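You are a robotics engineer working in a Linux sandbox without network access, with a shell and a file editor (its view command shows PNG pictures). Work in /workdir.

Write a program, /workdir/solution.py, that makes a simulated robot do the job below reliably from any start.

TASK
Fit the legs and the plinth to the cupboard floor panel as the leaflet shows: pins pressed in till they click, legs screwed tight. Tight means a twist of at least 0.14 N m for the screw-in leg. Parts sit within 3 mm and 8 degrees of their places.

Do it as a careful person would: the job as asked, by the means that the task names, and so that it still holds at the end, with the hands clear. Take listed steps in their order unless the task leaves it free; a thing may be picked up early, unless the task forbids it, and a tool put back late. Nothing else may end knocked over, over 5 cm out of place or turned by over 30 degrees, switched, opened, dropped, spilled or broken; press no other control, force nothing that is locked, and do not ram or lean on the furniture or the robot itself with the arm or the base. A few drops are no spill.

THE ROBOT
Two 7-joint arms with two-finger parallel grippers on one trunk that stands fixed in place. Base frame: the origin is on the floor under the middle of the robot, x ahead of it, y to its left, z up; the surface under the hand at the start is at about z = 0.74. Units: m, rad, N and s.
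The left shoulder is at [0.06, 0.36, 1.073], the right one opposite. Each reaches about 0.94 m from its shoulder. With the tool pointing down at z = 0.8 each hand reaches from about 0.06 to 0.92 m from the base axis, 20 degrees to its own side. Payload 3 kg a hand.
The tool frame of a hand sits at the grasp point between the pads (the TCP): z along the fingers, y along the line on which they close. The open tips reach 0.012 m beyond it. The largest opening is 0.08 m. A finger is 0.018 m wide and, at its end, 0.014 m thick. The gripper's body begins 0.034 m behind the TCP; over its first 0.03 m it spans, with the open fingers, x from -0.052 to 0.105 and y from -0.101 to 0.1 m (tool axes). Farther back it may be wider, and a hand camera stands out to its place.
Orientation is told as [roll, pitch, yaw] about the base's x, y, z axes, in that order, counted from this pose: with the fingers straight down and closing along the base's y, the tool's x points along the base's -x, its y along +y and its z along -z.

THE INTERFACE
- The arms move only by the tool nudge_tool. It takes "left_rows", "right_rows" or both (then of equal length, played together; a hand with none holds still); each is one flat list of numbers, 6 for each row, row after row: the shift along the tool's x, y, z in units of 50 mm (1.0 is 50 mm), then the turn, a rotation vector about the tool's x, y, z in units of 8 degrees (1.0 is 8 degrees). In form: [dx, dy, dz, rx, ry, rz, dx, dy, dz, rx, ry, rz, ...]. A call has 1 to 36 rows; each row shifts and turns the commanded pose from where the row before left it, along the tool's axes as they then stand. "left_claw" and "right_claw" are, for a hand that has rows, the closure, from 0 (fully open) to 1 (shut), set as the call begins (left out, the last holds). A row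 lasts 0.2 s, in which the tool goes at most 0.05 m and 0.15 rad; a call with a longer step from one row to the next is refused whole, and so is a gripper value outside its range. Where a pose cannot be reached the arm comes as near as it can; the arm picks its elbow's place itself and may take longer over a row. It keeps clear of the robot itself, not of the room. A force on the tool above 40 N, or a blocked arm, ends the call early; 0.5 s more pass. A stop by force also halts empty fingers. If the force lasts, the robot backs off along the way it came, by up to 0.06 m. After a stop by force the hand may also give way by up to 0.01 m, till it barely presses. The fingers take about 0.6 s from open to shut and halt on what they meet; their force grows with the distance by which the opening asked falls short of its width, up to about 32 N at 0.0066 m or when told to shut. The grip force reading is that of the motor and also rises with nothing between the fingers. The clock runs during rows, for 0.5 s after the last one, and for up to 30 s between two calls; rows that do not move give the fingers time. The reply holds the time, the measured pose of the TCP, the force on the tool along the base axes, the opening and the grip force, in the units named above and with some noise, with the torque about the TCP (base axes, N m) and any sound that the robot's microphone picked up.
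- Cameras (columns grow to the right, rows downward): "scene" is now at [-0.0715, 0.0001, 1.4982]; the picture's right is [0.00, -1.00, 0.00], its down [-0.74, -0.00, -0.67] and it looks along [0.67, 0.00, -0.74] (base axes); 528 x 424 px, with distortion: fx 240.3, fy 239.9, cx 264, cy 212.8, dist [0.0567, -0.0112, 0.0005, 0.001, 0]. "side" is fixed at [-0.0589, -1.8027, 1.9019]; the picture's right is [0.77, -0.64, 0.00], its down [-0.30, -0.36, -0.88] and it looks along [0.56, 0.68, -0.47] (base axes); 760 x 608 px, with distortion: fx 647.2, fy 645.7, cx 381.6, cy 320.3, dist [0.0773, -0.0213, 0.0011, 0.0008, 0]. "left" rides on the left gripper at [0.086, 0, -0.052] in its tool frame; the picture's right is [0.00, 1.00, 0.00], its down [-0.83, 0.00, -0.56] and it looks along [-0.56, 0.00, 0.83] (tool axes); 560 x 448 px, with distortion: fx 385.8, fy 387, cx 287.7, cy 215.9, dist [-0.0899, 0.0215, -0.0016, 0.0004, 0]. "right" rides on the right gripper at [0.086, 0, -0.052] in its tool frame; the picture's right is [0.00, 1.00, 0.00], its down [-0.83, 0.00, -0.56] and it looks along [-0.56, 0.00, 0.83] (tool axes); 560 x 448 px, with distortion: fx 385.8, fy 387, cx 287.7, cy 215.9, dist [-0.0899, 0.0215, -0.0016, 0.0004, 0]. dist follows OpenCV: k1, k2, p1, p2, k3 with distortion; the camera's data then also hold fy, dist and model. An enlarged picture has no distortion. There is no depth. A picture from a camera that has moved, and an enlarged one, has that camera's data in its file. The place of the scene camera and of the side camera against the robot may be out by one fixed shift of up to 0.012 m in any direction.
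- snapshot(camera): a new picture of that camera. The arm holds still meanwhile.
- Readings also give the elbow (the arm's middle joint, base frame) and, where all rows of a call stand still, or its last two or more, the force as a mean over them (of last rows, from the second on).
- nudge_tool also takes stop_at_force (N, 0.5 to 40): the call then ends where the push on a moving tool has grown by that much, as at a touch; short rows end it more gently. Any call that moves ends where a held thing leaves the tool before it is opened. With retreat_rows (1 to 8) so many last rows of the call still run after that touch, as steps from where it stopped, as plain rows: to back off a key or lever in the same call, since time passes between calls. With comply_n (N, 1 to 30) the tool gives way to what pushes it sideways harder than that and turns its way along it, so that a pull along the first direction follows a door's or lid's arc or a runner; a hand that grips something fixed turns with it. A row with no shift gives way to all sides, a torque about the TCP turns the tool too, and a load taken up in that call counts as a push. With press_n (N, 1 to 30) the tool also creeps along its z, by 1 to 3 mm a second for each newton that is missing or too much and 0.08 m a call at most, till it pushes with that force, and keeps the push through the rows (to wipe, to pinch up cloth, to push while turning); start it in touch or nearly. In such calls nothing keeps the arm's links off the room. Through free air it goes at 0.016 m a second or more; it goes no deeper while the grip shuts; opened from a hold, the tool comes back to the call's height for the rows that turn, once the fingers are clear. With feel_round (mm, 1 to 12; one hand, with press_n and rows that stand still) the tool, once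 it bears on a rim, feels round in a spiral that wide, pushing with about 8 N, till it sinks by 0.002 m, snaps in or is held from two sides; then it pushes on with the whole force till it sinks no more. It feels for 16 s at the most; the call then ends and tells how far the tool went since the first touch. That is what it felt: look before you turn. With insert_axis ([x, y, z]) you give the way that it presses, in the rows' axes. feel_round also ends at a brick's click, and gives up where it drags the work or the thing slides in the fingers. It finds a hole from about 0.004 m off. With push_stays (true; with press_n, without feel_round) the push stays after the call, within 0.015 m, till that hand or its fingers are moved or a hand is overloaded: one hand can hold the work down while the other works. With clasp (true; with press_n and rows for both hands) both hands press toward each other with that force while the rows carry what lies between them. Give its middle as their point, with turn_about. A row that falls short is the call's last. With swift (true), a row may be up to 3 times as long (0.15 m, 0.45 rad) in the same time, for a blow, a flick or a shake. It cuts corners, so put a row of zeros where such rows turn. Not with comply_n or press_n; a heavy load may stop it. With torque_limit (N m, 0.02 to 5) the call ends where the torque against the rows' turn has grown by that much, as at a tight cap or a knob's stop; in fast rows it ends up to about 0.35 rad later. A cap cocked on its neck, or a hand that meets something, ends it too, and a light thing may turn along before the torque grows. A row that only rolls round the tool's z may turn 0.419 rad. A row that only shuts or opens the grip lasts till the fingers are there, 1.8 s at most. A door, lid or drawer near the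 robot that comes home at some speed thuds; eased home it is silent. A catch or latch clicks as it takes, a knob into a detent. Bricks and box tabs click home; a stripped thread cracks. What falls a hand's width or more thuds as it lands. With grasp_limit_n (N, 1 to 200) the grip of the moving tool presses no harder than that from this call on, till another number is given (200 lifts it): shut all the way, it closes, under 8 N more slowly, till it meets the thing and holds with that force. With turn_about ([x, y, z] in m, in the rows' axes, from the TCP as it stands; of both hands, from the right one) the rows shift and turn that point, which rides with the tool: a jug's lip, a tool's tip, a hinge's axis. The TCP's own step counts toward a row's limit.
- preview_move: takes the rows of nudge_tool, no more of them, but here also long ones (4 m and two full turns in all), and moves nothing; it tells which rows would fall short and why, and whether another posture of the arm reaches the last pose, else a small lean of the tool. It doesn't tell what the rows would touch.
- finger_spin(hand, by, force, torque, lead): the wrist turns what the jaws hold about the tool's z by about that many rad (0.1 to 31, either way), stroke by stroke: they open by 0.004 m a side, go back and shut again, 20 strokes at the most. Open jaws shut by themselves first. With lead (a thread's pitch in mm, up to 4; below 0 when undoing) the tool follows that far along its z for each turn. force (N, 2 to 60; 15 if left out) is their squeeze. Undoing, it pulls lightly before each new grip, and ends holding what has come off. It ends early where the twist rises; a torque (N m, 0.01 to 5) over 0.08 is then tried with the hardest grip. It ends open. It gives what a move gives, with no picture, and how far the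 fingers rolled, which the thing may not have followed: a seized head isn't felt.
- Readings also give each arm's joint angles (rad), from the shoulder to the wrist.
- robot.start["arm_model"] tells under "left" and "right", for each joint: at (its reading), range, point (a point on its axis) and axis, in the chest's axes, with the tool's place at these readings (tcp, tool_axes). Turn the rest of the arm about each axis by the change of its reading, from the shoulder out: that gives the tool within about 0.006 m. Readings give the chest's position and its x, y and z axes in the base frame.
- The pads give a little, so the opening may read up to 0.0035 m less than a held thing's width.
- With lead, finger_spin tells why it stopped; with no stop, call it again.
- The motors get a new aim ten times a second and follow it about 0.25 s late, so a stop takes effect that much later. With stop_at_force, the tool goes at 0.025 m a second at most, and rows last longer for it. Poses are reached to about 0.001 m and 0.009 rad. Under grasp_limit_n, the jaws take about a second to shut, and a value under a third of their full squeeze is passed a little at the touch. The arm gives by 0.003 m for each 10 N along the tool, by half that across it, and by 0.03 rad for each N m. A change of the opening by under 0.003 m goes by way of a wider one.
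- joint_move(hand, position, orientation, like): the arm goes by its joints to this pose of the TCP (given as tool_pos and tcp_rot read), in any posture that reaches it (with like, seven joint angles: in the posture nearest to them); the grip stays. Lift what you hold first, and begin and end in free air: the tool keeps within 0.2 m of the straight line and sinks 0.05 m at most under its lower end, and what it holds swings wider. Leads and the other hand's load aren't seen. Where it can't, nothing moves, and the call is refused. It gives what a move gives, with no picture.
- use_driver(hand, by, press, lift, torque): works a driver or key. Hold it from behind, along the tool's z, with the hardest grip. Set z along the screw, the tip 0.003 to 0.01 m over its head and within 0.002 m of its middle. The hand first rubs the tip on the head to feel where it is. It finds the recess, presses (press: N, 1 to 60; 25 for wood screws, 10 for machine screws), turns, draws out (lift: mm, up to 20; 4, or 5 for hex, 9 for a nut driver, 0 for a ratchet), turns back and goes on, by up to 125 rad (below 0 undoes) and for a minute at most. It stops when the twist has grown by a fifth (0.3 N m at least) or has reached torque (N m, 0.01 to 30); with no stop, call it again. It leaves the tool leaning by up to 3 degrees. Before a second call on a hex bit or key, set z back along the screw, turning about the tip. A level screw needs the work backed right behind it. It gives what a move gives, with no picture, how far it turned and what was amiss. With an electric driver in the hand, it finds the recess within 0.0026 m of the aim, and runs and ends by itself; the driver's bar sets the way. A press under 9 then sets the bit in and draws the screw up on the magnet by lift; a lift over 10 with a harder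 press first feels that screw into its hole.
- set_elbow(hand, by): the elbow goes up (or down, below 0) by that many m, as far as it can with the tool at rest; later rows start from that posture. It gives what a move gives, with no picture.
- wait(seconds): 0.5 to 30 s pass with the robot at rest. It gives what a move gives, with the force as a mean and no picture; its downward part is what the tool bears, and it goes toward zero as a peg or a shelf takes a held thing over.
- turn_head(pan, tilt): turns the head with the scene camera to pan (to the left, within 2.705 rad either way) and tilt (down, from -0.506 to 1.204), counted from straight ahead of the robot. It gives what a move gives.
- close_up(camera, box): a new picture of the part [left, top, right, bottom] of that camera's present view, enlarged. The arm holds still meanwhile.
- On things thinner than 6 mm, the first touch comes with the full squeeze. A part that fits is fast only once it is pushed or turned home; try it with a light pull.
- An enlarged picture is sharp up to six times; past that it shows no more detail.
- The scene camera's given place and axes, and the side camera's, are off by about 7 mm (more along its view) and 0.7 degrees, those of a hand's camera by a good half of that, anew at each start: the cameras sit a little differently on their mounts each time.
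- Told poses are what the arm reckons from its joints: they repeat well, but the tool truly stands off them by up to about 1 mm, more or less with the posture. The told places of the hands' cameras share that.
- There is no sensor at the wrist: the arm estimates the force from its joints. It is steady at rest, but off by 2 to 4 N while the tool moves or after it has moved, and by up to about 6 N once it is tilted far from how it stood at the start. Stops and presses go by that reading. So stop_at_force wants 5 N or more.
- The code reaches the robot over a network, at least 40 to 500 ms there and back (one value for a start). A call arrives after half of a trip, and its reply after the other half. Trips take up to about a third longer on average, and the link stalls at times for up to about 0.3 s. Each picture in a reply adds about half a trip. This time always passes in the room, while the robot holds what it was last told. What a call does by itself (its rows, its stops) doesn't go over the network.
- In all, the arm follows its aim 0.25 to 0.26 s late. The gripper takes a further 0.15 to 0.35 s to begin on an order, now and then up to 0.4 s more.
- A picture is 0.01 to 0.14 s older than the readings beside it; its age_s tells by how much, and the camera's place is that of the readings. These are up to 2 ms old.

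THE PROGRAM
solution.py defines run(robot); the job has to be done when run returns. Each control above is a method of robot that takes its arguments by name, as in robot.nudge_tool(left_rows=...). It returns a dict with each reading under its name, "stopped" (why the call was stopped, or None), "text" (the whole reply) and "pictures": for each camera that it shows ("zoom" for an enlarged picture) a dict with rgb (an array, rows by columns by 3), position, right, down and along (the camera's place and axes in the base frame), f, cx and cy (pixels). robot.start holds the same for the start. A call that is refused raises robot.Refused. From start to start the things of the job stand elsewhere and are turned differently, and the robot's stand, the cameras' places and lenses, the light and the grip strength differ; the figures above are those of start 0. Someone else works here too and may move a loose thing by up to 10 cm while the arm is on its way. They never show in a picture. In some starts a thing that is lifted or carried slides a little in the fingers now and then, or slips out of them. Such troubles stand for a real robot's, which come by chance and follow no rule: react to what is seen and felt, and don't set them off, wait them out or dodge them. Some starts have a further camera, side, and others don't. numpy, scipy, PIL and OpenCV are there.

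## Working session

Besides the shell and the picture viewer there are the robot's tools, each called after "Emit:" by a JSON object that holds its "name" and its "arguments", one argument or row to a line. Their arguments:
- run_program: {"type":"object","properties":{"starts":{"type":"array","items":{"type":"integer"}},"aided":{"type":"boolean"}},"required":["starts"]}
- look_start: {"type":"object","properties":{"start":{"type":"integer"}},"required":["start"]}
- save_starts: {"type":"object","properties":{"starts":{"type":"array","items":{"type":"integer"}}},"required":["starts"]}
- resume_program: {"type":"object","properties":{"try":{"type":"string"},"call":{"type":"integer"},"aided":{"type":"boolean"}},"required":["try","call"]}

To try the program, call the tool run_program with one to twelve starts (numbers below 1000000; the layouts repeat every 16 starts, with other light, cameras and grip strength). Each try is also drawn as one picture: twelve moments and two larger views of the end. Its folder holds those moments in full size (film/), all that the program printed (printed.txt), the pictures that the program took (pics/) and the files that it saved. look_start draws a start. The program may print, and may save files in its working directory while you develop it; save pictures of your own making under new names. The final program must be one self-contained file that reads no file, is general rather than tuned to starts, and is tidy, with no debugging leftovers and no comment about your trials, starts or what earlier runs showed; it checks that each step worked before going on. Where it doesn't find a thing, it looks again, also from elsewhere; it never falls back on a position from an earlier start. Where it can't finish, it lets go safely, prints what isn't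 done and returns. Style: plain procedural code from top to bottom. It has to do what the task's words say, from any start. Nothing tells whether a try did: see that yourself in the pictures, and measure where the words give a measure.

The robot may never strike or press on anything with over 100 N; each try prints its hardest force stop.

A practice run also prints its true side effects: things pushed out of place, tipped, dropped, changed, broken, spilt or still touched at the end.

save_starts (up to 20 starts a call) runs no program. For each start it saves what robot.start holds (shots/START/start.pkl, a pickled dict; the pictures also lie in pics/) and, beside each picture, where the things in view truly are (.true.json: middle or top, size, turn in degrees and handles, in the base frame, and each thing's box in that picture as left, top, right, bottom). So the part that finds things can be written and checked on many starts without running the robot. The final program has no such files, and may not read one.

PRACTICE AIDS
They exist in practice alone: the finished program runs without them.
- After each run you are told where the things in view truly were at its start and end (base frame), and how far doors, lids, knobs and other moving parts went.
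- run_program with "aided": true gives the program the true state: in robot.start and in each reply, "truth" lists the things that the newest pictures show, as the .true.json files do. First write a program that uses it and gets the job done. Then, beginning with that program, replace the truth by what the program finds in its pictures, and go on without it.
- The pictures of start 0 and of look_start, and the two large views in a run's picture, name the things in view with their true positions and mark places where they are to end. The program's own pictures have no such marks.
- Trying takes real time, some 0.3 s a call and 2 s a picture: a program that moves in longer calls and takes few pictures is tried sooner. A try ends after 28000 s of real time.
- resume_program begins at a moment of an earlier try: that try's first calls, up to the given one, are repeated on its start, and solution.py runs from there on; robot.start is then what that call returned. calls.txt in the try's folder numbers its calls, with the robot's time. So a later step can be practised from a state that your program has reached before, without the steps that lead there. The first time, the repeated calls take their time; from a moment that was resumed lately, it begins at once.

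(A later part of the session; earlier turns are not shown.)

```bash
cd /workdir; sed -n 2070,2339p solution.py; python - <<'E'
import glob,cv2,numpy as np
for s in (100,105):
    fs=sorted(glob.glob(f'runs/040_start{s}/pics/*_zoom.png'))[-12:]
    ims=[cv2.resize(cv2.imread(f),(420,336)) for f in fs]
    for im,f in zip(ims,fs): cv2.putText(im,f[-12:-9],(5,20),0,0.7,(0,255,255),2)
    cv2.imwrite(f'v/end_{s}.png',np.vstack([np.hstack(ims[i:i+4]) for i in (0,4,8)]))
E
```

```text
        let_go(arm)
        forget(world, thing)


# ---------------------------------------------------------------- fitting the parts

TIGHT = 0.25


def seated(kind, T, goal):
    distance, angle = mismatch(kind, T, goal)
    return distance < 2.3 * MM and abs(T[2, 3] - goal[2, 3]) < 2 * MM and angle < 6 * DEG


def socket_under(world, place, views, pinned):
    """The socket at a place, with its pose brought up to date; till it is pinned it may have been turned."""
    socket = min((t for t in world.things if t.kind is SOCKET and t.fitted), key=lambda t: pose_gap(t.pose, place)[0])
    starts = [socket.goal] if pinned else [socket.pose @ turn(2, twist * DEG) for twist in (0, 9, -9, 18, -18, 27, -27)]
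    fits = [refit(world, socket, T, views, T, (1, 1, 0.2, 0.3, 0.3, 0.1 if pinned else 2)) for T in starts]
    T, grade = best_fit(fits, 0.04)
    socket.pose = T if grade > 0.5 else starts[0]
    if not pinned and not seated(SOCKET, socket.pose, socket.goal):
        socket.fitted = False
        raise Setback("a socket has turned out of its place")
    return socket


def line_up(world, arm, target):
    """Hold the part over its place and look at both. Gives the target as its mouth lies, and as its seat lies."""
    kind, helper = arm.held.kind, other_arm(world, arm)
    above = shifted(target, (kind.entry + min(0.8 * kind.radius, 40 * MM)) * UP)
    travel(world, arm, above @ inverse(arm.grip))
    if kind is PLINTH:
        side = 1 if helper.hand == "left" else -1
        try:
            look(world, [helper], carry(above, [0, 0.13 * side, 0.02]), 0.28, -135 * DEG * side, 43 * DEG)
        except Setback:
            rest(world, helper)
    check_grip(world, arm)
    if kind in (SOCKET, PLINTH):
        return target, target
    socket = socket_under(world, target, [picture(arm, target[:3, 3], 0.12)], kind is not PIN)
    off = (socket.pose[:3, 3] - socket.goal[:3, 3]) * [1, 1, 0]
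    twist = heading(socket.pose) - heading(socket.goal)
    mouth = shifted(socket.goal, off) @ turn(2, twist) @ inverse(socket.goal) @ target
    return mouth, shifted(mouth, target[:3, 3] + off - mouth[:3, 3])


def rise(arm, target):
    """How high the held part is over its seat."""
    return arm.held.pose[2, 3] - target[2, 3]


def yielding(arm):
    """The way in which the arm gives under a push from below: up, and a little outward."""
    return UP + 0.3 * unit((arm.tool[:3, 3] - arm.points[0]) * [1, 1, 0])


def press(arm, force, **options):
    """Push down with that force; gives the reply's text."""
    way = -UP if "feel_round" in options else -unit(yielding(arm))
    return stay(arm, 3, press_n=force, insert_axis=(way @ arm.tool[:3, :3]).tolist(), **options)["text"]


def insert(world, arm, target, aside):
    """Lower the part into its place, feeling for the hole if it bears on the rim. Gives "clicked", "in" or None.

    aside: how far to aim off along the camera's line of sight, in which the pictures are the least sure.
    """
    kind = arm.held.kind
    mouth, target = (shifted(T, aside * unit(tool_of(arm)[:3, 0] * [1, 1, 0])) for T in line_up(world, arm, target))
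    settle(arm, shifted(mouth, (kind.entry + 5 * MM) * UP) @ inverse(arm.grip))
    idle, seat, entered = arm.force, shifted(target, kind.thread * UP), (kind.entry - 2 * MM) * UP
    stops = [shifted(mouth, entered), shifted(target, entered), shifted(seat, -3 * MM * UP)]
    heard = move(arm, [T @ inverse(arm.grip) for T in stops], 0.004, stop_at_force=7)["text"]
    ceiling = np.inf
    if 5.5 * MM < rise(arm, seat) < (kind.entry - kind.thread - 4 * MM):
        heard += press(arm, 10)
    while 5.5 * MM < rise(arm, seat) < ceiling and "snap" not in heard:
        ceiling = rise(arm, seat) - 3 * MM
        heard += press(arm, 14, feel_round=2.5)
    if rise(arm, seat) < 5.5 * MM or "snap" in heard:
        heard += press(arm, kind.push)
    height = rise(arm, seat)
    unload(arm, idle, yielding(arm))
    if "snap" in heard:
        return "clicked"
    if (kind is PIN or height > 2 * MM) and measure_grip(world, arm, 10 if kind is PIN else 1, 0.07 * (kind is PIN)):
        height = rise(arm, seat)
    if height < (5.5 if kind.round else 2) * MM:
        return "in"
    move(arm, [shifted(aim_of(arm), (kind.entry + 8 * MM - rise(arm, target)) * UP)], 0.008, stop_at_force=20)


def press_home(arm, target):
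    """Push on a pin with the shut fingertips; tells whether it clicked."""
    axes = aim_of(arm)[:3, :3]
    over = pose(carry(target, (PIN.hi[2] + 9 * MM) * UP), axes) @ back(12 * MM)
    glide(arm, [shifted(over, 25 * MM * UP), over], 0.012, opening=0)
    heard = move(arm, [shifted(over, -5 * MM * UP)], 0.003, stop_at_force=6)["text"] + press(arm, 30) + press(arm, 30)
    glide(arm, [over, over @ back(30 * MM)], 0.012)
    glide(arm, [aim_of(arm)] * 3, opening=0.03)
    return "snap" in heard


def slide_home(world, arm, target):
    """Slide the plinth into its very place; the clips that hold it have play, and turn on their sockets."""
    for _ in range(3):
        views = both_views(world, arm, PLINTH, target)
        T, grade = refit(world, arm.held, target, views, target, (1.5, 4, 0.4, 0.2, 0.3, 1))
        off = (target[:3, 3] - T[:3, 3]) * [1, 1, 0]
        if grade < 0.5 or np.linalg.norm(off) < 0.6 * MM:
            return
        move(arm, [shifted(aim_of(arm), off)] * 2, 0.002, stop_at_force=10)


def screw_tight(world, arm, target):
    """Turn the leg till the twist has risen and the leg is seen to sit down on its socket."""
    leg, arm.held = arm.held, None
    for _ in range(4):
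        grasp = pose(carry(leg.pose, [0, 0, 62 * MM]), swung(tool_of(arm), UP, -UP)[:3, :3])
        distance, angle = pose_gap(grasp, tool_of(arm))
        if angle > 1.5 * DEG or distance > 1.5 * MM:
            stay(arm, opening=0.07)
            settle(arm, grasp)
        reply = take_readings(arm, arm.robot.finger_spin(hand=arm.hand, by=31, force=20, torque=TIGHT, lead=4))
        arm.aim, views = arm.tool, [close_view(arm, LEG, leg.pose)]
        starts = [shifted(target, z * MM * UP) for z in (0, 4, 8, 12)]
        seen, grade = best_fit([refit(world, leg, T, views, target, (0.6, 0.6, 3, 0.3, 0.3, 5)) for T in starts], 0.06)
        if grade < 0.35:
            return False
        leg.pose = shifted(target, (seen[2, 3] - target[2, 3]) * UP)
        if "torque asked for" in reply["text"] and seated(LEG, seen, target):
            return True
    return False


def check_seat(world, arm, thing, target):
    """See that a part sits in its place, from more sides if it doesn't show well."""
    views = both_views(world, arm, thing.kind, target)
    glide(arm, [shifted(aim_of(arm), 0.06 * UP)])
    views.append(picture(arm))
    for yaw in (-150, -30, 90, None):
        thing.pose, grade = refit(world, thing, target, views, target, (1.5, 1.5, 1, 0.5, 0.5, 3), (2.5, 1.5, 1, 0.7))
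        backward = thing.kind is PLINTH and lug_darkness(thing.pose, views) < -0.4
        if grade > 0.55 and seated(thing.kind, thing.pose, thing.goal) and not backward:
            return
        if yaw is not None:
            views += look(world, [arm], centre_of(thing), 0.18 + thing.kind.radius, yaw * DEG, 30 * DEG)
    forget(world, thing)
    raise Setback("a %s doesn't sit right" % thing.kind.name)


def fit(world, arm, route):
    """Put the held part into its place and see that it sits there."""
    thing, target, outcome = route.thing, route.target, None
    for aside in (-0.4 * MM * (thing.kind is PIN), -1.5 * MM, 1.5 * MM):
        outcome = outcome or insert(world, arm, target, aside)
    if not outcome:
        world.failed.append(target @ inverse(arm.grip))
        raise Setback("a %s doesn't go into its place" % thing.kind.name)
    if thing.kind is PLINTH:
        slide_home(world, arm, target)
    thing.goal = route.goal
    thing.fitted = screw_tight(world, arm, target) if thing.kind is LEG else outcome == "clicked"
    let_go(arm, 2 * SLACK if thing.kind is LEG else SLACK)
    if thing.kind is PIN and not thing.fitted:
        thing.fitted = press_home(arm, target)
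    if thing.fitted:
        thing.pose = target
    elif thing.kind is LEG:
        confirm(world, thing, thing.pose, [close_view(arm, LEG, thing.pose)])
        print("Not done: a leg is in its socket but didn't come tight")
    else:
        check_seat(world, arm, thing, target)
    thing.fitted = True


# ---------------------------------------------------------------- the job

def open_goals(world, goals):
    return [goal for goal in goals if not any(t.fitted and t.goal is goal for t in world.things)]


def recover(world):
    """After a setback: empty the hands with care, and look for what has gone astray."""
    for arm in sorted(world.arms, key=lambda a: a.held is not None):
        take_readings(arm, world.robot.wait(seconds=0.5))
        if slipped(arm):
            forget(world, arm.held, dropped=True)
            arm.held = None
        if arm.held:
            empty_hand(world, arm)
        elif not arm.resting:
            arm.aim = arm.tool
            draw_back(arm)
    search(world)


def advance(world, kind, goals):
    """One move toward the step of the leaflet that is due."""
    route = next_route(world, [t for t in world.things if t.kind is kind and not t.fitted], goals)
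    if route is None:
        return False
    if route.stuck:
        (stand_up if route.thing.kind is PLINTH else slide_free)(world, route)
    pick_up(world, route)
    arm = route.arm if route.meeting is None else hand_over(world, route)
    if route.goal is None:
        set_down(world, arm, route.target)
    else:
        fit(world, arm, route)
    return True


def set_up(world):
    """Find the panel, the true places of the cameras, and the parts."""
    find_bench(world)
    views = survey(world)
    for arm in world.arms:
        if calibrate(arm, [v for v in views if v.arm is arm]) < 0.45:
            raise Setback("the panel's edges aren't seen clearly")
    world.ground = fixed_heights(table_edge(views))
    take_stock(world, views)
    world.ready = True


def assemble(world):
    """Work through the leaflet move by move, till all is done or nothing helps any more."""
    setbacks, surveys = 0, 0
    for _ in range(80):
        due = [(kind, open_goals(world, goals)) for kind, goals in GOALS if open_goals(world, goals)]
        if not due or setbacks > 5 or surveys > 2:
            return
        try:
            if setbacks:
                recover(world)
            if not world.ready:
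                set_up(world)
            if not advance(world, *due[0]):
                surveys += 1
                views = survey(world, surveys * 40 * DEG)
                world.ghosts += [t for t in world.things if not t.fitted]
                world.things = [t for t in world.things if t.fitted]
                take_stock(world, views)
            setbacks = 0
        except (Setback, world.robot.Refused) as setback:
            print("Setback:", setback)
            setbacks += 1


def withdraw(world, arm):
    """Leave on the bench what the hand still holds, and put the hand away."""
    for step in [empty_hand] * bool(arm.held) + [rest]:
        try:
            step(world, arm)
        except (Setback, world.robot.Refused) as setback:
            print("Setback:", setback)
            arm.held = None


def run(robot):
    world = Record(robot=robot, arms=[make_arm(robot, hand) for hand in HANDS], ready=False, things=[], trails=[],
                   ghosts=[], missed=[], failed=[], ground=fixed_heights(0.255), grasps=grasp_tables())
    assemble(world)
    for arm in world.arms:
        withdraw(world, arm)
    for kind, goals in GOALS:
        if open_goals(world, goals):
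            print("Not done: %d x %s" % (len(open_goals(world, goals)), kind.name))
```

View /workdir/v/end_100.png

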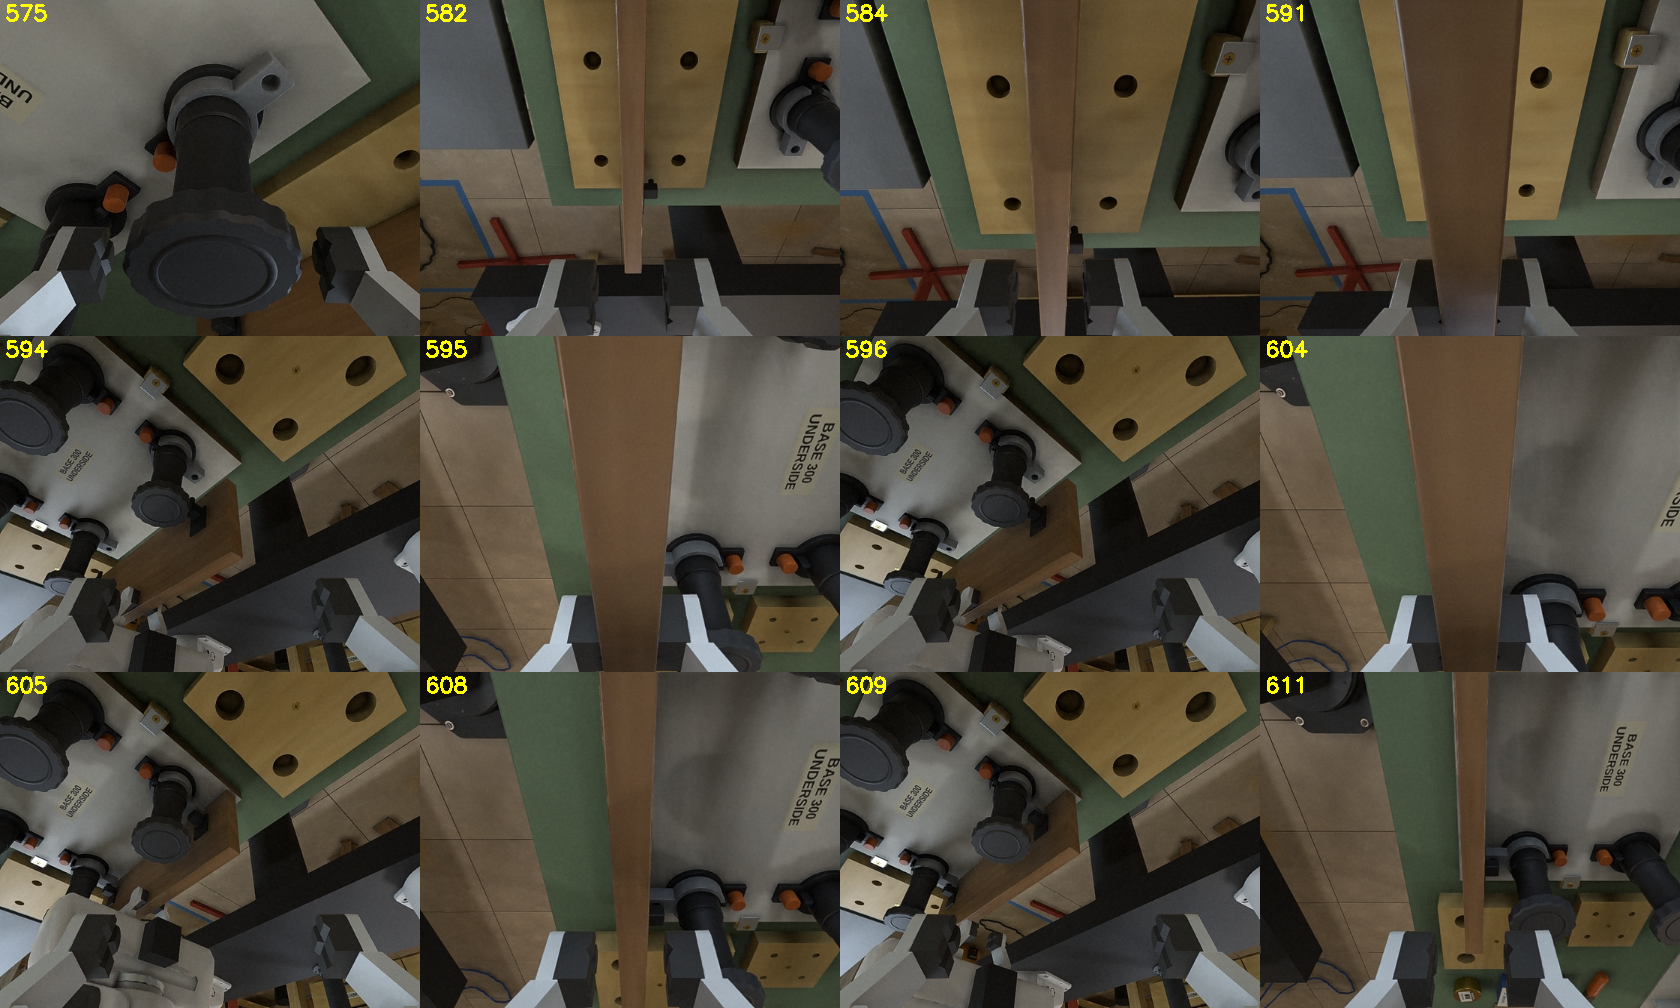

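View /workdir/v/end_105.png

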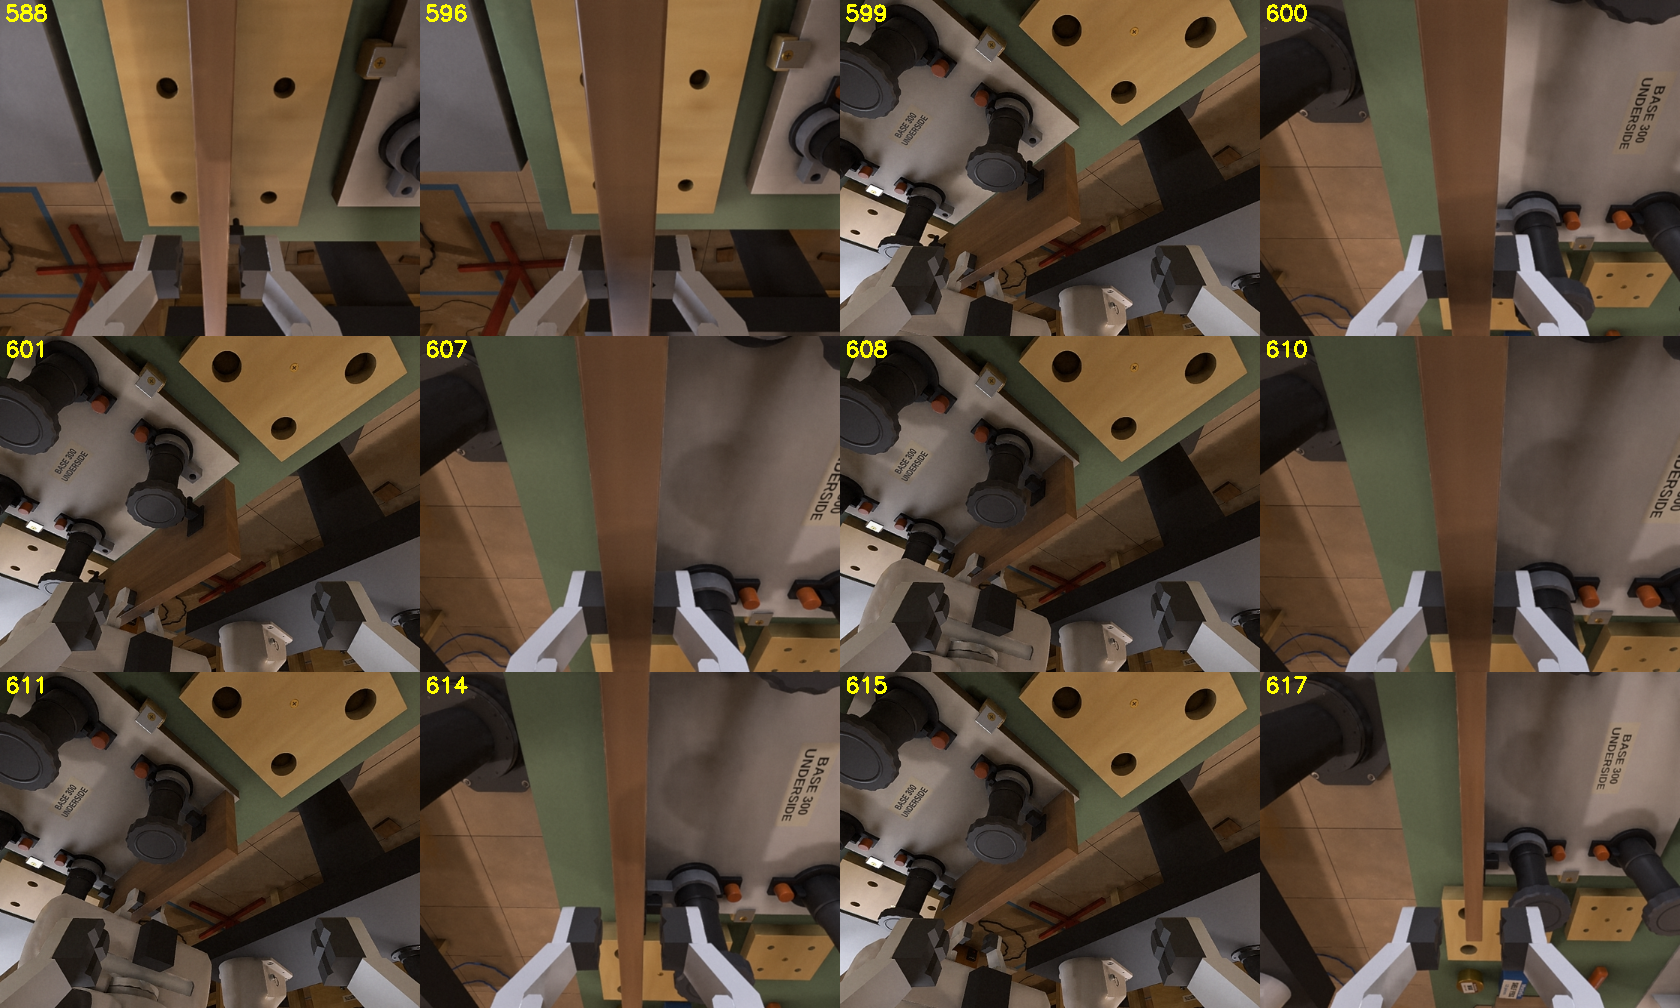

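```bash
cd /workdir; cmp solution.py runs/040_start107/solution.py && echo "solution.py is the file that was tried"; grep -n -i -E "trial|earlier run|start [0-9]|debug|todo|imwrite|np\.(load|save)|open\(" solution.py; grep -E "^(import|from) " solution.py
```

```text
solution.py is the file that was tried
from types import SimpleNamespace as Record
import cv2
import numpy as np
from scipy import ndimage
from scipy.spatial import ConvexHull
from scipy.spatial.transform import Rotation
```

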